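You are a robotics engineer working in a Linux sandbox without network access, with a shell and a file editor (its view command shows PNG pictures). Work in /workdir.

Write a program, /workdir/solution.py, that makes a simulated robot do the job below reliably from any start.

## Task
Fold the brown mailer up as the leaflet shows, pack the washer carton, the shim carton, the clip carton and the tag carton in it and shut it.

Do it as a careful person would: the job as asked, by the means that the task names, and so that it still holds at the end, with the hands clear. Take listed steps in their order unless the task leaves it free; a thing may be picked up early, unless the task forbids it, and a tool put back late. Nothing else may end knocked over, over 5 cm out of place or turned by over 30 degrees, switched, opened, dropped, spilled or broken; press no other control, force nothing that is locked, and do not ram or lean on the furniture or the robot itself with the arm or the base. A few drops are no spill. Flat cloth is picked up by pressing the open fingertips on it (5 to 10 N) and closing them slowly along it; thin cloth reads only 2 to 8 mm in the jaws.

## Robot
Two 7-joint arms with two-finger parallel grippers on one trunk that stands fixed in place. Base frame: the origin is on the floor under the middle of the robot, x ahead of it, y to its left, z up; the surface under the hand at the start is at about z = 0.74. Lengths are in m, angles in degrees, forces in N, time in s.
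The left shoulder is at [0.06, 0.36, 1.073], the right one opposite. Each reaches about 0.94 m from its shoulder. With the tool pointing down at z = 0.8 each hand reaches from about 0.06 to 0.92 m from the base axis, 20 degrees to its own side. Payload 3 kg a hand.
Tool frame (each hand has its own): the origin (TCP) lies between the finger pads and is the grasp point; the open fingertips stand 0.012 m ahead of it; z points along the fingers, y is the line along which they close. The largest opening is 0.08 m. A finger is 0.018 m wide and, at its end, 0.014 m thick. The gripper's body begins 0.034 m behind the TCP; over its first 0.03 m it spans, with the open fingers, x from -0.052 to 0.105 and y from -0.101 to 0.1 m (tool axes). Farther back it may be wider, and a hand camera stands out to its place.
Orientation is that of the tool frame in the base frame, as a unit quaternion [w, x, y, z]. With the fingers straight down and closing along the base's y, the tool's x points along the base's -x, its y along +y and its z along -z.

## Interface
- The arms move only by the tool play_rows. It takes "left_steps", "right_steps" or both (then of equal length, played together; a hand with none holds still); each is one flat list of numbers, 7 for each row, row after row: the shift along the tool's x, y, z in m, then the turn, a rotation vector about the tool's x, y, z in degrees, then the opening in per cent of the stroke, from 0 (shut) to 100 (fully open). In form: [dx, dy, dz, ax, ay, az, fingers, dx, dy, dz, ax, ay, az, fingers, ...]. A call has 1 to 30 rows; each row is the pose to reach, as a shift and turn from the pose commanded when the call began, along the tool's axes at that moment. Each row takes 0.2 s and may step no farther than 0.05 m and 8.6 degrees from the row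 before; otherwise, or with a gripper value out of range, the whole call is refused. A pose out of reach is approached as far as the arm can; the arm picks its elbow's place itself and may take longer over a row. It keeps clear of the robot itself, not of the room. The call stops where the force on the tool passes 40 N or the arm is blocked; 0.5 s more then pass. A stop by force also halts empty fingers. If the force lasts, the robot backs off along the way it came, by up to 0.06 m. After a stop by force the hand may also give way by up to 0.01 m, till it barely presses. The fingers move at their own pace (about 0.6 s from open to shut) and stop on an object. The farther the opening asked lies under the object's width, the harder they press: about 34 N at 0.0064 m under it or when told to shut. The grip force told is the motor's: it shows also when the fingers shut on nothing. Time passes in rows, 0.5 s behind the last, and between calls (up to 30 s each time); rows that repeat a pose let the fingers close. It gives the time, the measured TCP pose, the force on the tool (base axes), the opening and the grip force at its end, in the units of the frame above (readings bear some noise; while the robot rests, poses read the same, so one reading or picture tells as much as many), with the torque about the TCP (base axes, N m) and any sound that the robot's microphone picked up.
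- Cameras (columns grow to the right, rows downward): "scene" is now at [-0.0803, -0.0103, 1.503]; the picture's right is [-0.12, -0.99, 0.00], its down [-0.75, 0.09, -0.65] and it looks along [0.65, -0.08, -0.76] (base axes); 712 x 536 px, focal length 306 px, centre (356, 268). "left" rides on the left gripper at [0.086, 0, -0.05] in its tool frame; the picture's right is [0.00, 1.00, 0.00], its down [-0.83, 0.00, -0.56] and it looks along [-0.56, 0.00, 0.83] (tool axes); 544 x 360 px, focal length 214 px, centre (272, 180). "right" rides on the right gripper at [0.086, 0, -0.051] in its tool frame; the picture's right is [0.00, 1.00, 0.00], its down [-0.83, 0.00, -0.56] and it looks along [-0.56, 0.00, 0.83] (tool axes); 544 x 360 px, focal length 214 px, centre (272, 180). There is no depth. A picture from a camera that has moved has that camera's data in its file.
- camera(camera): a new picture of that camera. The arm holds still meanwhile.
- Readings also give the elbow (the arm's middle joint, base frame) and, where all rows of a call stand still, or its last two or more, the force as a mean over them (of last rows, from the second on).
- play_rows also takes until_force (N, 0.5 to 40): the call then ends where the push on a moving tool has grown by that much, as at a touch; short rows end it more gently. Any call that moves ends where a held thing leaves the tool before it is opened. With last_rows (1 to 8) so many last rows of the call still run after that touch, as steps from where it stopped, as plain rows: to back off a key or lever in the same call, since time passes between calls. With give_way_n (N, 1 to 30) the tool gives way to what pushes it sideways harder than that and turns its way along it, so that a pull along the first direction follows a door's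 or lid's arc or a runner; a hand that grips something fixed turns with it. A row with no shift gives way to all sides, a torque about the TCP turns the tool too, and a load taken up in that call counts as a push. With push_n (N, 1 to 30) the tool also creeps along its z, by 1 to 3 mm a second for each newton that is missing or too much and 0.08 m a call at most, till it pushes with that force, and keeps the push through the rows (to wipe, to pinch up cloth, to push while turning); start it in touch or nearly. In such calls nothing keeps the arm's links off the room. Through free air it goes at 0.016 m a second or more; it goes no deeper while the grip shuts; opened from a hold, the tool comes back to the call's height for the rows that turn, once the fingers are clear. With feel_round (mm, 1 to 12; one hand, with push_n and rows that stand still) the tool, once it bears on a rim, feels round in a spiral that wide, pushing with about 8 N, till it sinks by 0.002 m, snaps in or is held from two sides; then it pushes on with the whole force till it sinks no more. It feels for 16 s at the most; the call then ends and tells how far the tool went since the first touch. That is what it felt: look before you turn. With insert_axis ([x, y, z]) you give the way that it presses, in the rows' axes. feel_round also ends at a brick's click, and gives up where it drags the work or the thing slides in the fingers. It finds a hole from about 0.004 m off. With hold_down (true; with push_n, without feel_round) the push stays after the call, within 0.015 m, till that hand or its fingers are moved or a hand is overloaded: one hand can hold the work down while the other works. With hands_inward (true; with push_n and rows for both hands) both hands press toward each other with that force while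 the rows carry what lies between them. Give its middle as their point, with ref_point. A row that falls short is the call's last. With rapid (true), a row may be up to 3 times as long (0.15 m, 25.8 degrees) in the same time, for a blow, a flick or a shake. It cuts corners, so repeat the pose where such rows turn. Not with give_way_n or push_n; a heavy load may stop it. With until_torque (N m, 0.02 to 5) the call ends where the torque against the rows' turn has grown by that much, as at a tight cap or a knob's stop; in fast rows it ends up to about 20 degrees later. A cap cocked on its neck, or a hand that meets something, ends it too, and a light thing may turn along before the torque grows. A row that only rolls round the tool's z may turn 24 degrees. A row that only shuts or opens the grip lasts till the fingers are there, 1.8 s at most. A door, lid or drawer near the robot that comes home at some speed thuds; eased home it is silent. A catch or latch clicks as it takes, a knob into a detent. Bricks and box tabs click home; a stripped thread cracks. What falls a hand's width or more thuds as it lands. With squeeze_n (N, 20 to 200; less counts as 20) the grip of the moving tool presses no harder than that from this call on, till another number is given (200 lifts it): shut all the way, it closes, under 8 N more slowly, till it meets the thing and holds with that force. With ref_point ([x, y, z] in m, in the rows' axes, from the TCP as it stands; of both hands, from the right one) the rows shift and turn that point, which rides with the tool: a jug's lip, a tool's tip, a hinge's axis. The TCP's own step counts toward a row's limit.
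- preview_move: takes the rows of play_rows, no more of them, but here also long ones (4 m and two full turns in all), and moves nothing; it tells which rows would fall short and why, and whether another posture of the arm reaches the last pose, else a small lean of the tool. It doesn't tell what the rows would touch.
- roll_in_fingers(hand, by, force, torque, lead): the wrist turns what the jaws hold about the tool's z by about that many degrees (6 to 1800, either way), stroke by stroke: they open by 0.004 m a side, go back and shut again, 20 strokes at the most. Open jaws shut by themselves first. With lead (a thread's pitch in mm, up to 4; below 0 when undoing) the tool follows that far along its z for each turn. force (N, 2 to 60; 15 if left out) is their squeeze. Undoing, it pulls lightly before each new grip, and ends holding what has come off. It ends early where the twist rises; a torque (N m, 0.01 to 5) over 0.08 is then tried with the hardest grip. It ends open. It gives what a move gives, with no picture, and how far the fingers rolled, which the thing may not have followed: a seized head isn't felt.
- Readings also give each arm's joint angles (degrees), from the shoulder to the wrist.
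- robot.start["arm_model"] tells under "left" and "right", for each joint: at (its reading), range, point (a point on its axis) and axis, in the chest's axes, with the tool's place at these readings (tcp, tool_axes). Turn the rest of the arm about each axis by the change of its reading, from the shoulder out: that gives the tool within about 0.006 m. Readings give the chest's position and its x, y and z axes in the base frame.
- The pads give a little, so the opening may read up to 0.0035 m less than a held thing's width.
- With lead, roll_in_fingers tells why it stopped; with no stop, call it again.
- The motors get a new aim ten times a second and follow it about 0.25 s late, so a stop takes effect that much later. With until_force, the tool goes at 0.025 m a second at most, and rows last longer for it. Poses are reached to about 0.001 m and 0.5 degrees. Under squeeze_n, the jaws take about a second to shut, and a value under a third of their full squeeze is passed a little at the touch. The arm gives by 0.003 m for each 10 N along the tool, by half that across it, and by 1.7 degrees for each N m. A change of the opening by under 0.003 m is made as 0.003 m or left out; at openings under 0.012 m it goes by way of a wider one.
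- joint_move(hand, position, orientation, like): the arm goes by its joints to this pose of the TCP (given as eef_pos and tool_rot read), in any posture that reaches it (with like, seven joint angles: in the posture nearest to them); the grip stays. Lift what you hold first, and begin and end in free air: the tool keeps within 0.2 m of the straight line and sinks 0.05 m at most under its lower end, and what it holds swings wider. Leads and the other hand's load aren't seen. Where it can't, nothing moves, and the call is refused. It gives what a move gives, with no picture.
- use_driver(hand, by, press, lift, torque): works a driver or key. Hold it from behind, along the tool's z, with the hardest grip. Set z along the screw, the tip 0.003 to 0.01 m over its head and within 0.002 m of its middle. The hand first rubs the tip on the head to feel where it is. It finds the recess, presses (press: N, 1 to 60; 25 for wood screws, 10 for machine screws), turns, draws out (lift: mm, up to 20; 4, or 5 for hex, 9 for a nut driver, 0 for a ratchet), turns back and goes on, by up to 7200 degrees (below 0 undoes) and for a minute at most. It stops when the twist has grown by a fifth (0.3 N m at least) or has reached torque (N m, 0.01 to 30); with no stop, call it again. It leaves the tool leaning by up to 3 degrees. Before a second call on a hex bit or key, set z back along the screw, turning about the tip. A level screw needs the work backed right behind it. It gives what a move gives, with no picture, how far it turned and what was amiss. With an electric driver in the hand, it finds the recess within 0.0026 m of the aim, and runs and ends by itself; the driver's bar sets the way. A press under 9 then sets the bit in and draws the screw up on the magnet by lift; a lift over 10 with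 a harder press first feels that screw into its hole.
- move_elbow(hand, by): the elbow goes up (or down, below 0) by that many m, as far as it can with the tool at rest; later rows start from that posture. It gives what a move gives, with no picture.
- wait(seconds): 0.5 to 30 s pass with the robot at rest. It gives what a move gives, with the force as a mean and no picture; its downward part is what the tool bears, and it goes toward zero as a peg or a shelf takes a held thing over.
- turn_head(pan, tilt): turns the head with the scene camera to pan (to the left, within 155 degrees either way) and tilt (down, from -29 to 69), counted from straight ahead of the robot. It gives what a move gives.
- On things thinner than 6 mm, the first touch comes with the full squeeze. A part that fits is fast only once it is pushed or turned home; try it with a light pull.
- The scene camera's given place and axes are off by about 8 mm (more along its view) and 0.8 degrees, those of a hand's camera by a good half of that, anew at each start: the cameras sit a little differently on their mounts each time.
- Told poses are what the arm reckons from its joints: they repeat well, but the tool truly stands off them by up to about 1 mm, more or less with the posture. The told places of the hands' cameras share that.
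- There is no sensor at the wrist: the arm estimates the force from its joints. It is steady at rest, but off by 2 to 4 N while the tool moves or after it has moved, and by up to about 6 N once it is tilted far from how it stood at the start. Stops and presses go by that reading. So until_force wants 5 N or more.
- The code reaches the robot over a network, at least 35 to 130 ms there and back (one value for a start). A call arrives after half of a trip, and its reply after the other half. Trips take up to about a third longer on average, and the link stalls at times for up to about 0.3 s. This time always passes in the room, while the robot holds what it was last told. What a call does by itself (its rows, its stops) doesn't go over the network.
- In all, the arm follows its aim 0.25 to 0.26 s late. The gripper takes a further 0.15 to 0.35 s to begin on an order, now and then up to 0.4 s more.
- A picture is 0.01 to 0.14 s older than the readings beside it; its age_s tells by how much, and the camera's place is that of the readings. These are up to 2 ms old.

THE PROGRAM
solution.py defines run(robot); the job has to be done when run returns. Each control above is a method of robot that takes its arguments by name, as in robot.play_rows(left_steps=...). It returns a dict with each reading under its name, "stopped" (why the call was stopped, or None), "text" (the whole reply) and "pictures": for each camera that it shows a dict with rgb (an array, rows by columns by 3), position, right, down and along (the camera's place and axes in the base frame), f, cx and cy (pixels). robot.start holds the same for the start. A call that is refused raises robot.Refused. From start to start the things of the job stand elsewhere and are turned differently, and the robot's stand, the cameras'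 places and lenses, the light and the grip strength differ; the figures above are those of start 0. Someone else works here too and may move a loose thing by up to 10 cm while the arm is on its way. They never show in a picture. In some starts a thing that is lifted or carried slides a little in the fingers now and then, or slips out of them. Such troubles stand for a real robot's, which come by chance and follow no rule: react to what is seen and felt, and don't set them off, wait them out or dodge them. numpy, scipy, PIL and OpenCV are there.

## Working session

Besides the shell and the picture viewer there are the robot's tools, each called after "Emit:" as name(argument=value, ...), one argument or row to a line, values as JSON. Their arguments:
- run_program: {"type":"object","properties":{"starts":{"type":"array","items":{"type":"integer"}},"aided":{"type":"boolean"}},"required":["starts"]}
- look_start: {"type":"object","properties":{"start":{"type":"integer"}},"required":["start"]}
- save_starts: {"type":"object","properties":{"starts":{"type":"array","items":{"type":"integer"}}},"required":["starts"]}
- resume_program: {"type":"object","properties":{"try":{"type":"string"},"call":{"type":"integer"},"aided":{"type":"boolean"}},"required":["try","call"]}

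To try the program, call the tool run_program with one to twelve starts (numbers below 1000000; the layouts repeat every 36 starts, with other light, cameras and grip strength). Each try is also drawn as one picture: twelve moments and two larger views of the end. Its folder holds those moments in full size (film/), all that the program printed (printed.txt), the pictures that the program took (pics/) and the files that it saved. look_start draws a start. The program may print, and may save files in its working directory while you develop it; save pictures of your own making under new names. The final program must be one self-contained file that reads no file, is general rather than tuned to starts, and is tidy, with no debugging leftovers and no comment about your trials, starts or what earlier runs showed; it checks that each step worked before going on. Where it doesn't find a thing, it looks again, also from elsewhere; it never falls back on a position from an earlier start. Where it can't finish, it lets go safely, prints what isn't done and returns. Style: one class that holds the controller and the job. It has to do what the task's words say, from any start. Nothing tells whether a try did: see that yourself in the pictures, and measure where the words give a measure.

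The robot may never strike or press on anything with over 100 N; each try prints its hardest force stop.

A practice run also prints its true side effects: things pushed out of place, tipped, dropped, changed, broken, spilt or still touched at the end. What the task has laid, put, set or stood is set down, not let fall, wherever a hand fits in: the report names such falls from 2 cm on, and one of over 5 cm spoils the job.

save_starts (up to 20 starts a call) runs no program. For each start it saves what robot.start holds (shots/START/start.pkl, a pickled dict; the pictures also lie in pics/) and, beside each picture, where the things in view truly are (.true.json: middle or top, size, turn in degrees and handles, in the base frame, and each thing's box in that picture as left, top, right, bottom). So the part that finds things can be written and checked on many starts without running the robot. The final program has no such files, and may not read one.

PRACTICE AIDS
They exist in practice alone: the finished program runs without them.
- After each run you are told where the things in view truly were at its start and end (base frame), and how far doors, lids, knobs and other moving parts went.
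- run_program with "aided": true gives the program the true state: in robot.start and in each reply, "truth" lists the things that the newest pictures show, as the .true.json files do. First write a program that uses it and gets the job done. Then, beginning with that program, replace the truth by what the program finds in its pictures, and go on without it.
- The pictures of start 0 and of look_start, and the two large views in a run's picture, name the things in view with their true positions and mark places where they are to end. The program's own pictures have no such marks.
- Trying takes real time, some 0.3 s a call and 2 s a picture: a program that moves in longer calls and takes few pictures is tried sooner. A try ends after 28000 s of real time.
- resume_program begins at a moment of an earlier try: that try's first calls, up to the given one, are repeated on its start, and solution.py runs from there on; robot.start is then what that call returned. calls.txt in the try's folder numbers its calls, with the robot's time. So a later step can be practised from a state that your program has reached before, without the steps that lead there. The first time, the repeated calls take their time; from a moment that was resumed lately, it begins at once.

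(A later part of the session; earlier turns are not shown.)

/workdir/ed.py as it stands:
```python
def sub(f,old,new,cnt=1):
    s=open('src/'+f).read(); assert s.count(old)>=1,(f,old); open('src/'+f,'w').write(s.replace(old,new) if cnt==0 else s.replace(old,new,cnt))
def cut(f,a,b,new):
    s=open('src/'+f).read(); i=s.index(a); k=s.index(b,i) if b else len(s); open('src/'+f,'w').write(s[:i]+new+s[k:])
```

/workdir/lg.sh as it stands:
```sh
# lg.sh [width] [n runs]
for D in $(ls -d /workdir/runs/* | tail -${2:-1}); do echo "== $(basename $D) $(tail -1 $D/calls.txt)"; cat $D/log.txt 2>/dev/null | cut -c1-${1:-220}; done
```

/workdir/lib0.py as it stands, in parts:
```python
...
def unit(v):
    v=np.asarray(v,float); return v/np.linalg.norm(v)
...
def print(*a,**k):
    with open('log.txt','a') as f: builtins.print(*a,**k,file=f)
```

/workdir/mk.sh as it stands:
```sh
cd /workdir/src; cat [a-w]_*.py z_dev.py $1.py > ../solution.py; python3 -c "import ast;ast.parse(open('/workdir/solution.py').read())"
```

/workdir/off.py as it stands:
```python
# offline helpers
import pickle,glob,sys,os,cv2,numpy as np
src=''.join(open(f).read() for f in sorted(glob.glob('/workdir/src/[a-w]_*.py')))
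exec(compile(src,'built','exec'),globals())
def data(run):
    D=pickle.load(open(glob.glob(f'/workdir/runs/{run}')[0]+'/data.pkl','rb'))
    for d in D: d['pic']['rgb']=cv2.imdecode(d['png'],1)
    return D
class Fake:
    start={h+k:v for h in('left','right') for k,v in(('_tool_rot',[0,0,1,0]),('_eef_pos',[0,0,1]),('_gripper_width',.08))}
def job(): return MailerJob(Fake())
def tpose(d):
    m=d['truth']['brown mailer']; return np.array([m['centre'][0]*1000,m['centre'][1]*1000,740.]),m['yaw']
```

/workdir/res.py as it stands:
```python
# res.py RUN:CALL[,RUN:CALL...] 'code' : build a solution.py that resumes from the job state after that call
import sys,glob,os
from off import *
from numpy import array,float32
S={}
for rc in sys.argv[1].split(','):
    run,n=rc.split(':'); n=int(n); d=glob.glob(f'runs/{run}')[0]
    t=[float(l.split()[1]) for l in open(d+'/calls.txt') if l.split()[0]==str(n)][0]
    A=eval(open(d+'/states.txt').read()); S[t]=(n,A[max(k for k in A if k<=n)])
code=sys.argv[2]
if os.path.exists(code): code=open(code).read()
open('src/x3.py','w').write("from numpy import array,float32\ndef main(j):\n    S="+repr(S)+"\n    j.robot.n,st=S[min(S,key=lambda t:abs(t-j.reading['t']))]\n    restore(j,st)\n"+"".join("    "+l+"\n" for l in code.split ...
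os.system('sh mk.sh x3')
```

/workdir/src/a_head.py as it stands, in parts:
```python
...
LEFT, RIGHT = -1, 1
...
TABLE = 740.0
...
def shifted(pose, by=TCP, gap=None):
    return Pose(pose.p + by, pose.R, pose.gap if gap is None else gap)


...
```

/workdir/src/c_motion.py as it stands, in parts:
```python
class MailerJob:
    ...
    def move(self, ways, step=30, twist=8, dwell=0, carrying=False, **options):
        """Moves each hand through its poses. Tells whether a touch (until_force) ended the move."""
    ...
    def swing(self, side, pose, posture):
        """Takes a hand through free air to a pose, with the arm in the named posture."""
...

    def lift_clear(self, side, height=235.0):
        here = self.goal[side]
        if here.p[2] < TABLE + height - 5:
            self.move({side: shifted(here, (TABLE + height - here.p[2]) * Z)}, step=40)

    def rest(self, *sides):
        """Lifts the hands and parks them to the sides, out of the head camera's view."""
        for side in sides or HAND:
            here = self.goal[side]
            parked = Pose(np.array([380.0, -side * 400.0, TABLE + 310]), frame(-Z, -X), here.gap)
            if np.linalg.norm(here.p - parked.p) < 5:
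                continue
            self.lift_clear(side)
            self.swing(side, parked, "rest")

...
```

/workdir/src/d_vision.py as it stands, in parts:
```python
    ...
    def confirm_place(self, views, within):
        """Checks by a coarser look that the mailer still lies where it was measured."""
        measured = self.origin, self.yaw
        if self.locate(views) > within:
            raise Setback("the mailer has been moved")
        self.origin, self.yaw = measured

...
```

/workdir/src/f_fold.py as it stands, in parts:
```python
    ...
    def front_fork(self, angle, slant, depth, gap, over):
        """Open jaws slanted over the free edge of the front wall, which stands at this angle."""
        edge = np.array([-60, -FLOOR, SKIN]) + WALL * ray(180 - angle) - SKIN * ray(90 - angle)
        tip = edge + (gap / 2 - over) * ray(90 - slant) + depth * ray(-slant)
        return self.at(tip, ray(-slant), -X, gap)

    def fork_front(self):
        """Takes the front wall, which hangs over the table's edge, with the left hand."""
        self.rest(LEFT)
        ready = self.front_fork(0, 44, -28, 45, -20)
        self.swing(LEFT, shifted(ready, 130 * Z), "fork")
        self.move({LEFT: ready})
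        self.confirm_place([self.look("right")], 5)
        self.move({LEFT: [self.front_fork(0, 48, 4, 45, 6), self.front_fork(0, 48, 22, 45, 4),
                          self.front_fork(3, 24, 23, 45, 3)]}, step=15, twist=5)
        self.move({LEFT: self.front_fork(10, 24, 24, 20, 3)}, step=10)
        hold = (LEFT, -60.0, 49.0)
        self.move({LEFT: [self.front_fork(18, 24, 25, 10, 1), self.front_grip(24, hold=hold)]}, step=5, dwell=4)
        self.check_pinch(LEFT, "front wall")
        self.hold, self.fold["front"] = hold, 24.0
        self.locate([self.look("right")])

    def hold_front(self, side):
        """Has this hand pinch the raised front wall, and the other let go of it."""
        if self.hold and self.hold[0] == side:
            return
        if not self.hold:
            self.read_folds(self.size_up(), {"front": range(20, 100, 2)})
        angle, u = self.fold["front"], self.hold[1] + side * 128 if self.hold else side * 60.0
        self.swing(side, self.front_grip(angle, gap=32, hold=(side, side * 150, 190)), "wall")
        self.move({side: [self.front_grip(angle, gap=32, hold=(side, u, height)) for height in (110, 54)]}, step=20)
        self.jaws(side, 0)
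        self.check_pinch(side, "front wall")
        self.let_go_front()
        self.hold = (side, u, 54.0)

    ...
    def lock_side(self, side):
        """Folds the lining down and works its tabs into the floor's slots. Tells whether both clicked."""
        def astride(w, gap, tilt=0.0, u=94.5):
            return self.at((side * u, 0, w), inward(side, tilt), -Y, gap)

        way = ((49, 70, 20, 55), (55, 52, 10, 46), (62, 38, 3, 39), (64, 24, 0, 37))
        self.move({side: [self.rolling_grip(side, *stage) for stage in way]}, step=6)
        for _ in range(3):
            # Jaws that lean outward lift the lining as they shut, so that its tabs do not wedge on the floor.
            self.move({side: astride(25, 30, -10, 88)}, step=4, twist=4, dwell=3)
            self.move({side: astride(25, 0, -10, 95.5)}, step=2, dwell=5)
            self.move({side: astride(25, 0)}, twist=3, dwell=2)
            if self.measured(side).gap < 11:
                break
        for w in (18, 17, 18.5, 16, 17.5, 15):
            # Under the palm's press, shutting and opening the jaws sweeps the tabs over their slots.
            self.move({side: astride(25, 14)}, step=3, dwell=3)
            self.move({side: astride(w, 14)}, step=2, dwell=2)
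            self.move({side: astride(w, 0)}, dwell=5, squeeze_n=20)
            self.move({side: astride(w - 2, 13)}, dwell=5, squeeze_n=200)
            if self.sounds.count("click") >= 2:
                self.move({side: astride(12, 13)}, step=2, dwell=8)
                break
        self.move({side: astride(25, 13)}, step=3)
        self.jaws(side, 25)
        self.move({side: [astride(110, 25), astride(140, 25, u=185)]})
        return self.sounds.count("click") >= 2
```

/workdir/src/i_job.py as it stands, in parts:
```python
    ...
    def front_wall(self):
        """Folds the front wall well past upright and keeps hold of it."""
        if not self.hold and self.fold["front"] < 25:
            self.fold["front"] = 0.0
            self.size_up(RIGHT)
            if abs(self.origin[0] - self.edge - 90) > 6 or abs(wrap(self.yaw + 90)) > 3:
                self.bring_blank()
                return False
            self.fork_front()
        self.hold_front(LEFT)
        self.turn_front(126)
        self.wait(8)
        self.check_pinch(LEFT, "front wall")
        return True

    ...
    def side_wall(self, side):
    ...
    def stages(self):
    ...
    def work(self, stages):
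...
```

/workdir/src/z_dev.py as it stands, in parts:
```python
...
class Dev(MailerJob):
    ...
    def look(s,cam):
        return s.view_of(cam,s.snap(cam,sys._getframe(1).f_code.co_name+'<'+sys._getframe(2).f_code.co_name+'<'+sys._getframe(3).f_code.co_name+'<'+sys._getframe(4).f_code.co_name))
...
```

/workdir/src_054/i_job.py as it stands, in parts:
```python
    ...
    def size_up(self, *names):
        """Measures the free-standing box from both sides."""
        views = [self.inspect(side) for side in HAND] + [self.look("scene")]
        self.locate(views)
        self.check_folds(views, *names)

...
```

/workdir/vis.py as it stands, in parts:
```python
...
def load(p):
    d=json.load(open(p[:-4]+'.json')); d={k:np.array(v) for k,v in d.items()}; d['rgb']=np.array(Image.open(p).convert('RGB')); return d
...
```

```bash
cd /workdir; python3 - <<'E'
from ed import *
cut('f_fold.py','        ready = self.front_fork(0, 44','        hold = (LEFT, -60.0, 49.0)','''        ready = self.front_fork(0, 44, -28, 54, -12)
        self.swing(LEFT, shifted(ready, 130 * Z), "fork")
        self.move({LEFT: ready})
        self.confirm_place([self.look("right")], 8)
        self.move({LEFT: [self.front_fork(0, 48, depth, 54, over) for depth, over in ((-8, 10), (8, 10), (22, 8))]},
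                  step=8)
        self.move({LEFT: self.front_fork(3, 24, 23, 50, 4)}, twist=5)
        self.move({LEFT: self.front_fork(10, 24, 24, 20, 3)}, step=10)
''')
sub('i_job.py','''            self.size_up(RIGHT)
            if abs''','''            self.size_up()
            if abs''')
cut('c_motion.py','    def lift_clear','    def rest','''    def lift_clear(self, side, height=235.0):
        """Lifts a hand straight up, or up and away from the robot where the arm cannot fold so tightly."""
        here = self.goal[side]
        if here.p[2] < TABLE + height - 5:
            raised = shifted(here, (TABLE + height - here.p[2]) * Z)
            try:
                self.move({side: raised}, step=40)
            except Setback:
                self.move({side: shifted(raised, unit((450, 0, 0) - raised.p * X) * 90)}, step=40)

''')
E
sed -n '/def lift_clear/,/def rest/p' src/c_motion.py
cat > r1.txt <<'E'
if j.robot.n<100:
    j.k=1; j.work(j.stages()[1:3])
else:
    Dev.verbose=('lock_side','roll_side'); j.k=6; j.work(j.stages()[6:7])
E
python3 res.py 068_start20:71,068_start33:182 r1.txt
```

```text
    def lift_clear(self, side, height=235.0):
        """Lifts a hand straight up, or up and away from the robot where the arm cannot fold so tightly."""
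        here = self.goal[side]
        if here.p[2] < TABLE + height - 5:
            raised = shifted(here, (TABLE + height - here.p[2]) * Z)
            try:
                self.move({side: raised}, step=40)
            except Setback:
                self.move({side: shifted(raised, unit((450, 0, 0) - raised.p * X) * 90)}, step=40)

    def rest(self, *sides):
```

```bash
cd /workdir; python3 - <<'E'
from ed import *
sub('c_motion.py','unit((450, 0, 0) - raised.p * X) * 90','90 * np.sign(450 - raised.p[0]) * X')
sub('c_motion.py','Lifts a hand straight up, or up and away from the robot where the arm cannot fold so tightly.','Lifts a hand straight up or, where the arm cannot do that, up and toward the middle of its reach.')
E
python3 res.py 068_start20:71,068_start33:182 r1.txt
```

```text
(no output)
```

Emit:
resume_program(
  try="068_start20",
  call=71,
  aided=true,
)

```text
start 20: the program ran to its end; ended at 224 s after 56 calls; force stops 0; side effects: mailer front is still touched; picture: runs/069_start20/film.png
truly, at the start (base frame, m): brown mailer middle [0.592, 0.135, 0.741], turned -94.0 degrees; washer carton middle [0.625, 0.399, 0.749], turned -121.0 degrees; brown mailer inside top [0.596, 0.135, 0.743], turned -94.0 degrees; shim carton middle [0.724, 0.418, 0.749], turned -135.0 degrees; clip carton middle [0.568, -0.197, 0.749], turned 154.0 degrees; tag carton middle [0.724, -0.083, 0.749], turned -172.0 degrees; brown mailer right inner wall middle [0.579, -0.063, 0.741], turned to 0.0 degrees (shut 90.0, open 0.0); brown mailer right wall top middle [0.581, -0.029, 0.741], turned to 0.0 degrees (shut 90.0, open 0.0); brown mailer right front ear middle [0.495, 0.02, 0.741], turned to -0.0 degrees (shut 90.0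, open 0.0); brown mailer right outer wall middle [0.584, 0.006, 0.741], turned to -0.0 degrees (shut 90.0, open 0.0); brown mailer left front ear middle [0.511, 0.262, 0.741], turned to -0.0 degrees (shut 90.0, open 0.0); brown mailer right back ear middle [0.673, 0.008, 0.741], turned to 0.0 degrees (shut 90.0, open 0.0); brown mailer front wall middle [0.502, 0.141, 0.741], turned to 0.0 degrees (shut 90.0, open 0.0); knurled nut middle [0.538, -0.315, 0.749], turned -90.0 degrees; brown mailer left outer wall middle [0.601, 0.265, 0.741], turned to -0.0 degrees (shut 90.0, open 0.0); brown mailer left wall top middle [0.603, 0.3, 0.741], turned to 0.0 degrees (shut 90.0, open 0.0)
truly, at the end (base frame, m): brown mailer middle [0.439, 0.441, 0.956], turned 0.0 degrees; washer carton middle [0.741, 0.329, 0.749], turned -180.0 degrees; shim carton middle [0.724, 0.418, 0.749], turned -135.0 degrees; clip carton middle [0.462, -0.269, 0.749], turned 180.0 degrees; tag carton middle [0.723, -0.092, 0.749], turned -180.0 degrees; brown mailer front wall middle [0.44, 0.4, 1.03], turned to 43.3 degrees (shut 90.0, open 0.0); brown mailer left front ear middle [0.319, 0.4, 1.031], turned to 0.1 degrees (shut 90.0, open 0.0); brown mailer left outer wall middle [0.309, 0.44, 0.957], turned to -0.7 degrees (shut 90.0, open 0.0); brown mailer left wall top middle [0.274, 0.44, 0.957], turned to -0.1 degrees (shut 90.0, open 0.0); brown mailer back wall middle [0.439, 0.508, 0.929], turned to 77.7 degrees (shut 90.0, open 0.0); brown mailer left inner wall middle [0.24, 0.439, 0.957], turned to -0.1 degrees (shut 90.0, open 0.0); brown mailer right front ear middle [0.561, 0.401, 1.028], turned to 0.0 degrees (shut 90.0, open 0.0); brown mailer left back ear middle [0.322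, 0.514, 0.917], turned to -34.9 degrees (shut 90.0, open 0.0); brown mailer right outer wall middle [0.569, 0.441, 0.955], turned to 0.6 degrees (shut 90.0, open 0.0); brown mailer left lid wing middle [0.328, 0.591, 0.959], turned to 0.0 degrees (shut 90.0, open 0.0); brown mailer lid middle [0.439, 0.591, 0.958], turned to -18.0 degrees (shut 90.0, open 0.0)
truly, parts that move: brown mailer right inner wall turns from 90 (shut) to 0 (open) degrees: 0 at the start, 0 to 0 on the way, -0 at the end; brown mailer right wall top turns from 90 (shut) to 0 (open) degrees: 0 at the start, 0 to 0 on the way, -0 at the end; brown mailer right front ear turns from 90 (shut) to 0 (open) degrees: -0 at the start, -0 to -0 on the way, 0 at the end; brown mailer right outer wall turns from 90 (shut) to 0 (open) degrees: -0 at the start, -0 to 1.5 on the way, 0.6 at the end; brown mailer left front ear turns from 90 (shut) to 0 (open) degrees: -0 at the start, -0 to 0.1 on the way, 0.1 at the end; brown mailer right back ear turns from 90 (shut) to 0 (open) degrees: 0 at the start, -64 to 0.4 on the way, -34.9 at the end; brown mailer front wall turns from 90 (shut) to 0 (open) degrees: 0 at the start, 0 to 123.1 on the way, 43.3 at the end; brown mailer left outer wall turns from 90 (shut) to 0 (open) degrees: -0 at the start, -0.7 to 0.6 on the way, -0.7 at the end
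```

Emit:
resume_program(
  try="068_start33",
  call=182,
  aided=true,
)

```text
start 33: the program ran to its end; ended at 461 s after 61 calls; force stops 0; side effects: mailer front is still touched; picture: runs/070_start33/film.png
truly, at the start (base frame, m): brown mailer middle [0.562, -0.006, 0.741], turned -94.0 degrees; washer carton middle [0.673, 0.165, 0.749], turned -44.0 degrees; brown mailer inside top [0.566, -0.006, 0.743], turned -94.0 degrees; shim carton middle [0.801, 0.185, 0.749], turned 9.0 degrees; clip carton middle [0.484, -0.295, 0.749], turned 105.0 degrees; tag carton middle [0.739, -0.229, 0.749], turned 7.0 degrees; brown mailer right inner wall middle [0.548, -0.204, 0.741], turned to 0.0 degrees (shut 90.0, open 0.0); brown mailer right wall top middle [0.551, -0.17, 0.741], turned to 0.0 degrees (shut 90.0, open 0.0); knurled nut middle [0.538, -0.465, 0.749], turned -90.0 degrees; brown mailer right outer wall middle [0.553, -0.135, 0.741], turned to -0.0 degrees (shut 90.0, open 0.0); brown mailer left inner wall middle [0.575, 0.193, 0.741], turned to 0.0 degrees (shut 90.0, open 0.0); brown mailer right front ear middle [0.465, -0.12, 0.741], turned to -0.0 degrees (shut 90.0, open 0.0); brown mailer left wall top middle [0.573, 0.159, 0.741], turned to 0.0 degrees (shut 90.0, open 0.0); brown mailer left outer wall middle [0.571, 0.124, 0.741], turned to -0.0 degrees (shut 90.0, open 0.0); brown mailer left front ear middle [0.481, 0.121, 0.741], turned to -0.0 degrees (shut 90.0, open 0.0); brown mailer right back ear middle [0.643, -0.133, 0.741], turned to 0.0 degrees (shut 90.0, open 0.0)
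truly, at the end (base frame, m): brown mailer middle [0.45, -0.459, 0.998], turned -180.0 degrees; washer carton middle [0.708, 0.251, 0.749], turned 1.0 degrees; brown mailer inside top [0.45, -0.463, 0.999], turned -180.0 degrees; shim carton middle [0.801, 0.185, 0.749], turned 9.0 degrees; clip carton middle [0.481, -0.369, 0.749], turned -180.0 degrees; tag carton middle [0.739, -0.229, 0.749], turned 7.0 degrees; brown mailer right wall top middle [0.355, -0.46, 1.061], turned to 88.7 degrees (shut 90.0, open 0.0); brown mailer right inner wall middle [0.359, -0.459, 1.03], turned to 90.7 degrees (shut 90.0, open 0.0); brown mailer right outer wall middle [0.352, -0.459, 1.029], turned to 89.6 degrees (shut 90.0, open 0.0); brown mailer front wall middle [0.45, -0.4, 1.029], turned to 89.9 degrees (shut 90.0, open 0.0); brown mailer right back ear middle [0.355, -0.493, 1.028], turned to 89.5 degrees (shut 90.0, open 0.0); brown mailer back wall middle [0.45, -0.519, 1.029], turned to 89.3 degrees (shut 90.0, open 0.0); brown mailer right lid wing middle [0.34, -0.538, 1.116], turned to 0.1 degrees (shut 90.0, open 0.0); brown mailer lid middle [0.45, -0.537, 1.115], turned to -17.6 degrees (shut 90.0, open 0.0); brown mailer left front ear middle [0.546, -0.427, 1.028], turned to 89.5 degrees (shut 90.0, open 0.0); brown mailer left inner wall middle [0.542, -0.459, 1.03], turned to 91.1 degrees (shut 90.0, open 0.0)
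truly, parts that move: brown mailer right inner wall turns from 90 (shut) to 0 (open) degrees: 0 at the start, 0 to 119.3 on the way, 90.7 at the end; brown mailer right wall top turns from 90 (shut) to 0 (open) degrees: 0 at the start, 0 to 98.4 on the way, 88.7 at the end; brown mailer right outer wall turns from 90 (shut) to 0 (open) degrees: -0 at the start, -0.3 to 90.4 on the way, 89.6 at the end; brown mailer left inner wall turns from 90 (shut) to 0 (open) degrees: 0 at the start, 0 to 119.4 on the way, 91.1 at the end; brown mailer right front ear turns from 90 (shut) to 0 (open) degrees: -0 at the start, -0 to 150.7 on the way, 89.5 at the end; brown mailer left wall top turns from 90 (shut) to 0 (open) degrees: 0 at the start, 0 to 99.2 on the way, 88.2 at the end; brown mailer left outer wall turns from 90 (shut) to 0 (open) degrees: -0 at the start, -0.3 to 90.4 on the way, 89.6 at the end; brown mailer left front ear turns from 90 (shut) to 0 (open) degrees: -0 at the start, -0 to 153.2 on the way, 89.5 at the end
```

```bash
cd /workdir; cat runs/069*/log.txt | cut -c1-150; cat runs/070*/log.txt | cut -c1-130
```

```text
   locate 1.2 bare/agree 0/573 err[0.1, 1.1] 0.4
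   locate 3.0 bare/agree 0/239 err[1.5, 3.7] 0.4
   locate 5.6 bare/agree 0/205 err[0.2, 3.1] 0.1
136 #87 fork_front[]->None hold[-1.0, -61.3, 53.5] | m[0, -3, 3] -0 t1 fw=20
STAGE 1 True #89
   locate 5.6 bare/agree 0/161 err[0.2, 4.8] -0.2
167 #97 raise_back[]->None hold[-1.0, -60.2, 55.1] | m[-1, -6, 4] -2 t2 fw=76 l=-29
206 #118 crease_back[]->None hold[-1.0, -60.2, 55.1] | m[-1, -1, 5] 0 t2 bw=91 fw=64 rbe=-35
   locate 3.5 bare/agree 0/50 err[0.7, 3.4] -0.0
   read back=87/89 lid=-15/-16
STAGE 2 True #123
The mailer is packed and shut.
   read side-=42/84
     #188 [41.5, 1.3, 1.3] tab u196.2 w92.5 tip[-239.7, 64.9] g55.0 F[-1, 0, 1] G0.0
     #189 [88.4, 3.7, 3.0] tab u93.8 w135.1 tip[-137.5, 102.7] g55.0 F[-1, 1, 0] G0.0
     #190 [90.4, 74.1, 11.9] tab u27.0 w70.4 tip[-74.8, 61.5] g55.0 F[-2, 0, 1] G0.0
     #191 [90.4, 99.2, 45.4] tab u54.0 w11.0 tip[-82.0, 25.8] g37.1 F[-1, 1, 4] G1.3
     #192 [90.4, 99.1, 59.2] tab u67.4 w3.8 tip[-88.0, 24.2] g29.6 F[-4, 1, 0] G3.0
     #193 [90.4, 69.2, 110.8] tab u91.4 w3.0 tip[-95.9, 25.6] g10.9 F[-5, 0, 4] G33.8
     #194 [90.4, 60.6, 119.0] tab u91.4 w4.0 tip[-94.6, 26.0] g9.0 F[-3, 1, 4] G29.0
     #195 [89.5, 70.9, 103.7] tab u85.4 w3.3 tip[-95.0, 25.9] g14.0 F[2, 0, 0] G0.6
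     #196 [89.5, 71.5, 102.5] tab u84.7 w3.3 tip[-93.6, 22.4] g14.4 F[-2, -2, 10] G1.0
     #197 [89.6, 70.8, 103.9] tab u85.5 w3.3 tip[-94.0, 22.4] g13.3 F[-3, -3, 9] G18.2
     #198 [89.9, 70.3, 104.5] tab u85.6 w3.2 tip[-93.6, 22.4] g13.7 F[-4, -4, 15] G1.7
     #199 [89.6, 70.6, 103.9] tab u85.3 w3.3 tip[-94.4, 24.4] g13.7 F[-2, 1, -2] G1.7
     #200 [89.7, 70.7, 103.9] tab u85.4 w3.3 tip[-93.9, 22.3] g13.7 F[-4, -2, 11] G2.4
     #201 [89.7, 69.7, 106.5] tab u87.2 w3.2 tip[-94.4, 22.3] g12.1 F[-4, -1, 11] G18.3
     #202 [90.4, 69.4, 106.9] tab u87.3 w3.1 tip[-93.3, 22.2] g13.3 F[-3, -2, 16] G1.1
     #203 [90.0, 69.2, 107.0] tab u87.2 w3.2 tip[-94.3, 24.3] g13.3 F[-4, 2, -2] G2.3
     #204 [89.8, 70.5, 104.1] tab u85.4 w3.3 tip[-93.9, 22.2] g13.7 F[-4, 0, 9] G2.7
     #205 [89.8, 69.5, 107.1] tab u87.7 w3.2 tip[-94.4, 22.3] g11.3 F[-6, 1, 10] G15.9
     #206 [90.4, 69.2, 108.5] tab u88.9 w3.1 tip[-93.6, 22.2] g13.3 F[-6, -3, 14] G0.0
     #207 [89.6, 71.1, 102.9] tab u84.7 w3.3 tip[-93.9, 24.4] g14.0 F[-3, -1, -1] G2.0
     #208 [89.5, 71.4, 102.7] tab u84.8 w3.3 tip[-93.2, 22.1] g14.0 F[-4, -6, 14] G3.1
     #209 [90.1, 70.1, 104.4] tab u85.3 w3.3 tip[-92.9, 22.1] g12.9 F[-5, -1, 12] G18.9
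     #210 [90.0, 70.1, 104.7] tab u85.6 w3.2 tip[-92.9, 22.3] g13.7 F[-4, -5, 18] G1.4
     #211 [89.6, 70.7, 103.9] tab u85.4 w3.3 tip[-94.0, 24.8] g13.7 F[-4, 0, -2] G2.3
     #212 [89.7, 70.7, 103.9] tab u85.4 w3.3 tip[-93.3, 22.3] g13.7 F[-5, -3, 12] G2.6
     #213 [90.2, 69.6, 105.7] tab u86.2 w3.2 tip[-93.3, 22.3] g12.5 F[-5, -1, 10] G16.7
     #214 [90.4, 69.5, 106.3] tab u86.8 w3.1 tip[-92.8, 22.3] g13.7 F[-5, -3, 15] G0.9
     #215 [89.5, 71.0, 103.1] tab u84.8 w3.3 tip[-93.9, 24.6] g14.0 F[-1, 1, -2] G2.0
     #216 [89.6, 71.3, 102.9] tab u84.9 w3.3 tip[-93.1, 22.2] g14.0 F[-5, -4, 16] G2.3
     #217 [90.1, 70.2, 104.1] tab u85.1 w3.3 tip[-92.9, 22.2] g13.3 F[-4, 1, 12] G19.0
     #218 [90.1, 70.6, 104.2] tab u85.6 w3.2 tip[-92.8, 22.3] g13.7 F[-5, -3, 20] G1.7
     #219 [89.7, 70.7, 103.7] tab u85.2 w3.3 tip[-94.2, 24.5] g13.7 F[-3, 1, -1] G2.3
     #221 [88.9, 52.6, 64.1] tab u36.1 w41.2 tip[-185.1, 139.6] g24.6 F[0, 0, 0] G0.0
418 #221 lock_side[-1]->False hold[1.0, 69.4, 53.4] | m[0, 1, 2] 0 t0 bw=90 fw=90 liw=64 lwt=53 rbe=90 rfe=90 riw=91 row=90 rwt=89
   read side-=51/89
     #226 [51.8, 52.6, 64.1] tab u72.6 w70.5 tip[-150.6, 57.6] g79.6 F[2, 0, 0] G0.1
     #227 [89.9, 52.6, 64.1] tab u35.4 w40.1 tip[-74.7, 59.9] g55.0 F[-2, -1, 2] G0.2
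     #228 [89.7, 68.5, 80.1] tab u58.3 w12.7 tip[-82.4, 23.8] g36.7 F[-1, 0, 1] G1.1
     #229 [90.4, 74.1, 87.1] tab u70.6 w5.7 tip[-88.8, 23.5] g29.3 F[-3, 1, -1] G1.5
     #230 [90.4, 67.3, 112.6] tab u91.4 w3.3 tip[-96.0, 24.4] g10.9 F[-5, -1, 1] G34.1
     #231 [90.4, 60.2, 119.4] tab u91.5 w4.0 tip[-95.1, 23.9] g9.0 F[-3, 0, -1] G34.8
     #232 [89.5, 69.4, 104.4] tab u84.6 w3.6 tip[-93.9, 24.0] g14.0 F[0, 0, -1] G0.5
     #233 [89.5, 71.4, 102.8] tab u84.9 w3.3 tip[-93.6, 22.3] g14.0 F[-2, -4, 12] G0.7
     #234 [89.5, 71.1, 103.2] tab u85.0 w3.3 tip[-93.9, 22.2] g13.3 F[-3, -4, 14] G17.4
   note #235 lock_side: {'heard': 'click, click'}
     #235 [90.4, 87.9, 92.5] tab u91.5 w0.8 tip[-93.4, 20.2] g12.9 F[-2, -2, 13] G0.4
     #236 [90.4, 89.3, 91.1] tab u91.5 w0.6 tip[-93.3, 20.1] g13.3 F[-2, -4, 23] G1.0
     #237 [89.6, 88.2, 91.1] tab u90.2 w0.9 tip[-94.7, 24.1] g12.9 F[-1, 0, -1] G0.3
     #239 [89.6, 88.2, 91.1] tab u90.2 w0.9 tip[-184.9, 138.8] g25.0 F[0, -1, 0] G0.1
454 #239 lock_side[-1]->True hold[1.0, 69.4, 53.4] | m[0, 1, 2] 0 t0 bw=89 fw=90 low=90 lwt=88 rbe=90 rfe=90 riw=91 row=90 rwt=89
STAGE 6 True #239
The mailer is packed and shut.
```

```bash
cd /workdir; python3 - <<'E'
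from ed import *
sub('f_fold.py','''            self.move({side: astride(w, 0)}, dwell=5, squeeze_n=20)
            self.move({side: astride(w - 2, 13)}, dwell=5, squeeze_n=200)''','''            self.move({side: astride(w, 0)}, dwell=5)
            self.move({side: astride(w - 2, 13)}, dwell=5)''')
E
cat > r1.txt <<'E'
Dev.verbose=('lock_side',); j.side_wall(LEFT)
E
python3 res.py 068_start33:182 r1.txt
```

```text
(no output)
```

Emit:
resume_program(
  try="068_start33",
  call=182,
  aided=true,
)

```text
start 33: the program ran to its end; ended at 380 s after 20 calls; force stops 0; side effects: mailer front is still touched; picture: runs/071_start33/film.png
truly, at the start (base frame, m): brown mailer middle [0.562, -0.006, 0.741], turned -94.0 degrees; washer carton middle [0.673, 0.165, 0.749], turned -44.0 degrees; brown mailer inside top [0.566, -0.006, 0.743], turned -94.0 degrees; shim carton middle [0.801, 0.185, 0.749], turned 9.0 degrees; clip carton middle [0.484, -0.295, 0.749], turned 105.0 degrees; tag carton middle [0.739, -0.229, 0.749], turned 7.0 degrees; brown mailer right inner wall middle [0.548, -0.204, 0.741], turned to 0.0 degrees (shut 90.0, open 0.0); brown mailer right wall top middle [0.551, -0.17, 0.741], turned to 0.0 degrees (shut 90.0, open 0.0); knurled nut middle [0.538, -0.465, 0.749], turned -90.0 degrees; brown mailer right outer wall middle [0.553, -0.135, 0.741], turned to -0.0 degrees (shut 90.0, open 0.0); brown mailer left inner wall middle [0.575, 0.193, 0.741], turned to 0.0 degrees (shut 90.0, open 0.0); brown mailer right front ear middle [0.465, -0.12, 0.741], turned to -0.0 degrees (shut 90.0, open 0.0); brown mailer left wall top middle [0.573, 0.159, 0.741], turned to 0.0 degrees (shut 90.0, open 0.0);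 brown mailer left outer wall middle [0.571, 0.124, 0.741], turned to -0.0 degrees (shut 90.0, open 0.0); brown mailer left front ear middle [0.481, 0.121, 0.741], turned to -0.0 degrees (shut 90.0, open 0.0); brown mailer right back ear middle [0.643, -0.133, 0.741], turned to 0.0 degrees (shut 90.0, open 0.0)
truly, at the end (base frame, m): brown mailer middle [0.497, 0.006, 0.742], turned -90.0 degrees; washer carton middle [0.708, 0.251, 0.749], turned 1.0 degrees; brown mailer inside top [0.501, 0.006, 0.743], turned -90.0 degrees; shim carton middle [0.801, 0.185, 0.749], turned 9.0 degrees; clip carton middle [0.481, -0.369, 0.749], turned -180.0 degrees; tag carton middle [0.739, -0.229, 0.749], turned 7.0 degrees; brown mailer right wall top middle [0.497, -0.089, 0.805], turned to 88.7 degrees (shut 90.0, open 0.0); brown mailer right inner wall middle [0.497, -0.085, 0.774], turned to 90.6 degrees (shut 90.0, open 0.0); brown mailer right outer wall middle [0.497, -0.092, 0.774], turned to 89.6 degrees (shut 90.0, open 0.0); brown mailer front wall middle [0.438, 0.007, 0.773], turned to 90.0 degrees (shut 90.0, open 0.0); brown mailer right back ear middle [0.53, -0.089, 0.772], turned to 89.5 degrees (shut 90.0, open 0.0); brown mailer left lid wing middle [0.575, 0.117, 0.86], turned to 0.7 degrees (shut 90.0, open 0.0); brown mailer left wall top middle [0.498, 0.102, 0.805], turned to 88.1 degrees (shut 90.0, open 0.0); brown mailer back wall middle [0.557, 0.006, 0.773], turned to 89.3 degrees (shut 90.0, open 0.0); brown mailer left outer wall middle [0.497, 0.105, 0.773], turned to 89.6 degrees (shut 90.0, open 0.0); brown mailer left inner wall middle [0.497, 0.098, 0.774], turned to 91.3 degrees (shut 90.0, open 0.0)
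truly, parts that move: brown mailer right inner wall turns from 90 (shut) to 0 (open) degrees: 0 at the start, 0 to 90.6 on the way, 90.6 at the end; brown mailer right wall top turns from 90 (shut) to 0 (open) degrees: 0 at the start, 0 to 88.7 on the way, 88.7 at the end; brown mailer right outer wall turns from 90 (shut) to 0 (open) degrees: -0 at the start, -0 to 89.6 on the way, 89.6 at the end; brown mailer left inner wall turns from 90 (shut) to 0 (open) degrees: 0 at the start, 0 to 119.4 on the way, 91.3 at the end; brown mailer right front ear turns from 90 (shut) to 0 (open) degrees: -0 at the start, -0 to -0 on the way, -0 at the end; brown mailer left wall top turns from 90 (shut) to 0 (open) degrees: 0 at the start, 0 to 99.2 on the way, 88.1 at the end; brown mailer left outer wall turns from 90 (shut) to 0 (open) degrees: -0 at the start, -0 to 90.4 on the way, 89.6 at the end; brown mailer left front ear turns from 90 (shut) to 0 (open) degrees: -0 at the start, -0 to 90.7 on the way, 89.5 at the end
```

```bash
cd /workdir; sh lg.sh 110 1
```

```text
== 071_start33 202 379.9 s play_rows
   read side-=42/42
     #191 [90.4, 99.2, 45.7] tab u54.3 w10.8 tip[-82.1, 25.4] g36.7 F[-1, 0, 4] G0.7
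     #192 [90.4, 99.2, 59.6] tab u68.0 w3.6 tip[-88.6, 24.3] g29.6 F[-3, 0, -1] G2.1
     #193 [90.4, 68.7, 111.3] tab u91.5 w3.1 tip[-95.7, 25.7] g11.3 F[-5, 1, 2] G34.1
     #194 [90.4, 60.2, 119.4] tab u91.5 w4.0 tip[-94.9, 25.9] g9.0 F[-2, 1, 2] G34.8
     #195 [89.5, 70.2, 103.3] tab u84.2 w3.5 tip[-94.0, 25.7] g14.0 F[0, 0, 0] G1.0
     #196 [89.5, 71.8, 101.9] tab u84.4 w3.3 tip[-93.5, 22.2] g14.4 F[-3, -2, 9] G2.2
     #197 [89.9, 69.4, 109.0] tab u89.7 w3.1 tip[-95.0, 22.3] g10.1 F[-7, -4, 14] G26.1
   note #198 lock_side: {'heard': 'click, click'}
     #198 [90.4, 88.1, 92.2] tab u91.3 w0.8 tip[-93.7, 20.1] g12.9 F[-2, -2, 10] G0.0
     #199 [90.4, 89.2, 91.2] tab u91.5 w0.7 tip[-93.4, 19.9] g13.3 F[-5, -3, 20] G0.6
     #200 [89.6, 88.1, 91.3] tab u90.3 w0.9 tip[-94.4, 24.8] g13.3 F[-1, 1, -2] G0.5
     #202 [89.6, 88.1, 91.3] tab u90.3 w0.9 tip[-184.8, 139.4] g25.0 F[1, -1, -2] G0.0
380 #202 lock_side[-1]->True hold[1.0, 69.4, 53.4] | m[0, 1, 2] 0 t0 bw=89 fw=90 liw=91 low=90 lwt=88 rbe=90 r
```

```bash
cd /workdir; python3 - <<'E'
import json,glob,pickle
for s in range(36):
    f=glob.glob(f'shots/{s}/pics/*scene*.true.json') or glob.glob(f'shots/{s}/*scene*.true.json')
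    if not f: print(s,'none', glob.glob(f'shots/{s}/*')); continue
    T=json.load(open(f[0])); T=T if isinstance(T,list) else T.get('things')
    T={t['name']:t for t in T}; c=lambda n:[round(1000*x) for x in T[n]['centre'][:2]] if n in T else None
    n=c('knurled nut'); print(s,'edge',n and n[0]-138,'nut_y',n and n[1],c('brown mailer'),T['brown mailer']['yaw'],*[c(k+' carton') for k in('washer','shim','clip','tag')])
E
sh mk.sh x2
```

```text
0 edge 350 nut_y -465 [487, -100] -85.0 [525, 219] [692, 153] [646, -391] [691, -298]
1 edge 350 nut_y -465 [471, -68] -81.0 [541, 259] [729, 132] [507, -363] [604, -283]
2 edge None nut_y None [578, -107] -112.0 [460, 239] [552, 216] [528, -395] [659, -374]
3 edge None nut_y None [481, -72] -106.0 [428, 152] [676, 182] [451, -400] [694, -316]
4 edge 400 nut_y -315 [527, 123] -104.0 [690, 323] [800, 296] [532, -225] [620, -138]
5 edge 350 nut_y -415 [513, 38] -110.0 [429, 309] [552, 308] [512, -276] [604, -276]
6 edge 400 nut_y -315 [538, 83] -93.0 [574, 417] [660, 395] [629, -251] [704, -128]
7 edge None nut_y None [518, -25] -111.0 [465, 270] [555, 292] [397, -309] [708, -279]
8 edge 400 nut_y -315 [537, 53] -68.0 [687, 337] [503, 364] [443, -170] [530, -230]
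9 edge 450 nut_y -415 [565, -26] -96.0 [585, 307] [672, 283] [752, -299] [586, -351]
10 edge None nut_y None [598, 19] -128.0 [669, 296] [548, 311] [732, -279] [586, -326]
11 edge 350 nut_y -415 [465, 3] -100.0 [451, 307] [577, 299] [627, -300] [417, -308]
12 edge 400 nut_y -315 [600, 134] -138.0 [493, 353] [636, 397] [782, -192] [650, -228]
13 edge 350 nut_y -415 [533, -37] -78.0 [523, 298] [706, 220] [406, -254] [653, -326]
14 edge None nut_y None [547, -51] -100.0 [508, 280] [696, 218] [552, -331] [441, -325]
15 edge 350 nut_y -415 [469, -12] -88.0 [535, 314] [631, 207] [517, -325] [422, -324]
16 edge 450 nut_y -465 [655, -77] -151.0 [874, 176] [648, 186] [510, -335] [656, -395]
17 edge None nut_y None [555, -46] -110.0 [809, 234] [684, 191] [456, -331] [706, -304]
18 edge None nut_y None [508, -20] -128.0 [421, 275] [672, 256] [662, -336] [509, -289]
19 edge 350 nut_y -365 [512, -21] -74.0 [397, 273] [501, 356] [638, -276] [749, -170]
20 edge 400 nut_y -315 [592, 135] -94.0 [625, 399] [724, 418] [568, -197] [724, -83]
21 edge 400 nut_y -515 [560, -156] -89.0 [611, 206] [459, 178] [423, -363] [765, -331]
22 edge 350 nut_y -415 [476, -1] -99.0 [725, 264] [632, 195] [534, -273] [721, -279]
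23 edge 450 nut_y -315 [600, 75] -39.0 [534, 381] [784, 385] [507, -142] [605, -186]
24 edge None nut_y None [584, 23] -96.0 [776, 284] [516, 339] [459, -188] [723, -210]
25 edge 450 nut_y -415 [572, -23] -81.0 [752, 216] [579, 316] [708, -303] [514, -381]
26 edge 350 nut_y -365 [504, 69] -55.0 [517, 353] [650, 313] [745, -228] [476, -269]
27 edge None nut_y None [479, 5] -97.0 [428, 274] [640, 198] [438, -313] [613, -329]
28 edge 400 nut_y -415 [528, -17] -87.0 [741, 211] [512, 300] [502, -303] [697, -222]
29 edge 350 nut_y -465 [493, -96] -89.0 [396, 183] [454, 273] [659, -284] [672, -363]
30 edge None nut_y None [569, 63] -67.0 [489, 339] [750, 295] [516, -238] [770, -266]
31 edge None nut_y None [507, -14] -67.0 [590, 320] [677, 303] [755, -124] [670, -287]
32 edge 400 nut_y -415 [552, -60] -122.0 [678, 296] [707, 213] [521, -320] [720, -339]
33 edge 400 nut_y -465 [562, -6] -94.0 [673, 165] [801, 185] [484, -295] [739, -229]
34 edge 450 nut_y -465 [569, -68] -81.0 [598, 258] [776, 220] [495, -375] [480, -286]
35 edge 350 nut_y -415 [512, -67] -91.0 [430, 306] [653, 312] [427, -343] [661, -352]
```

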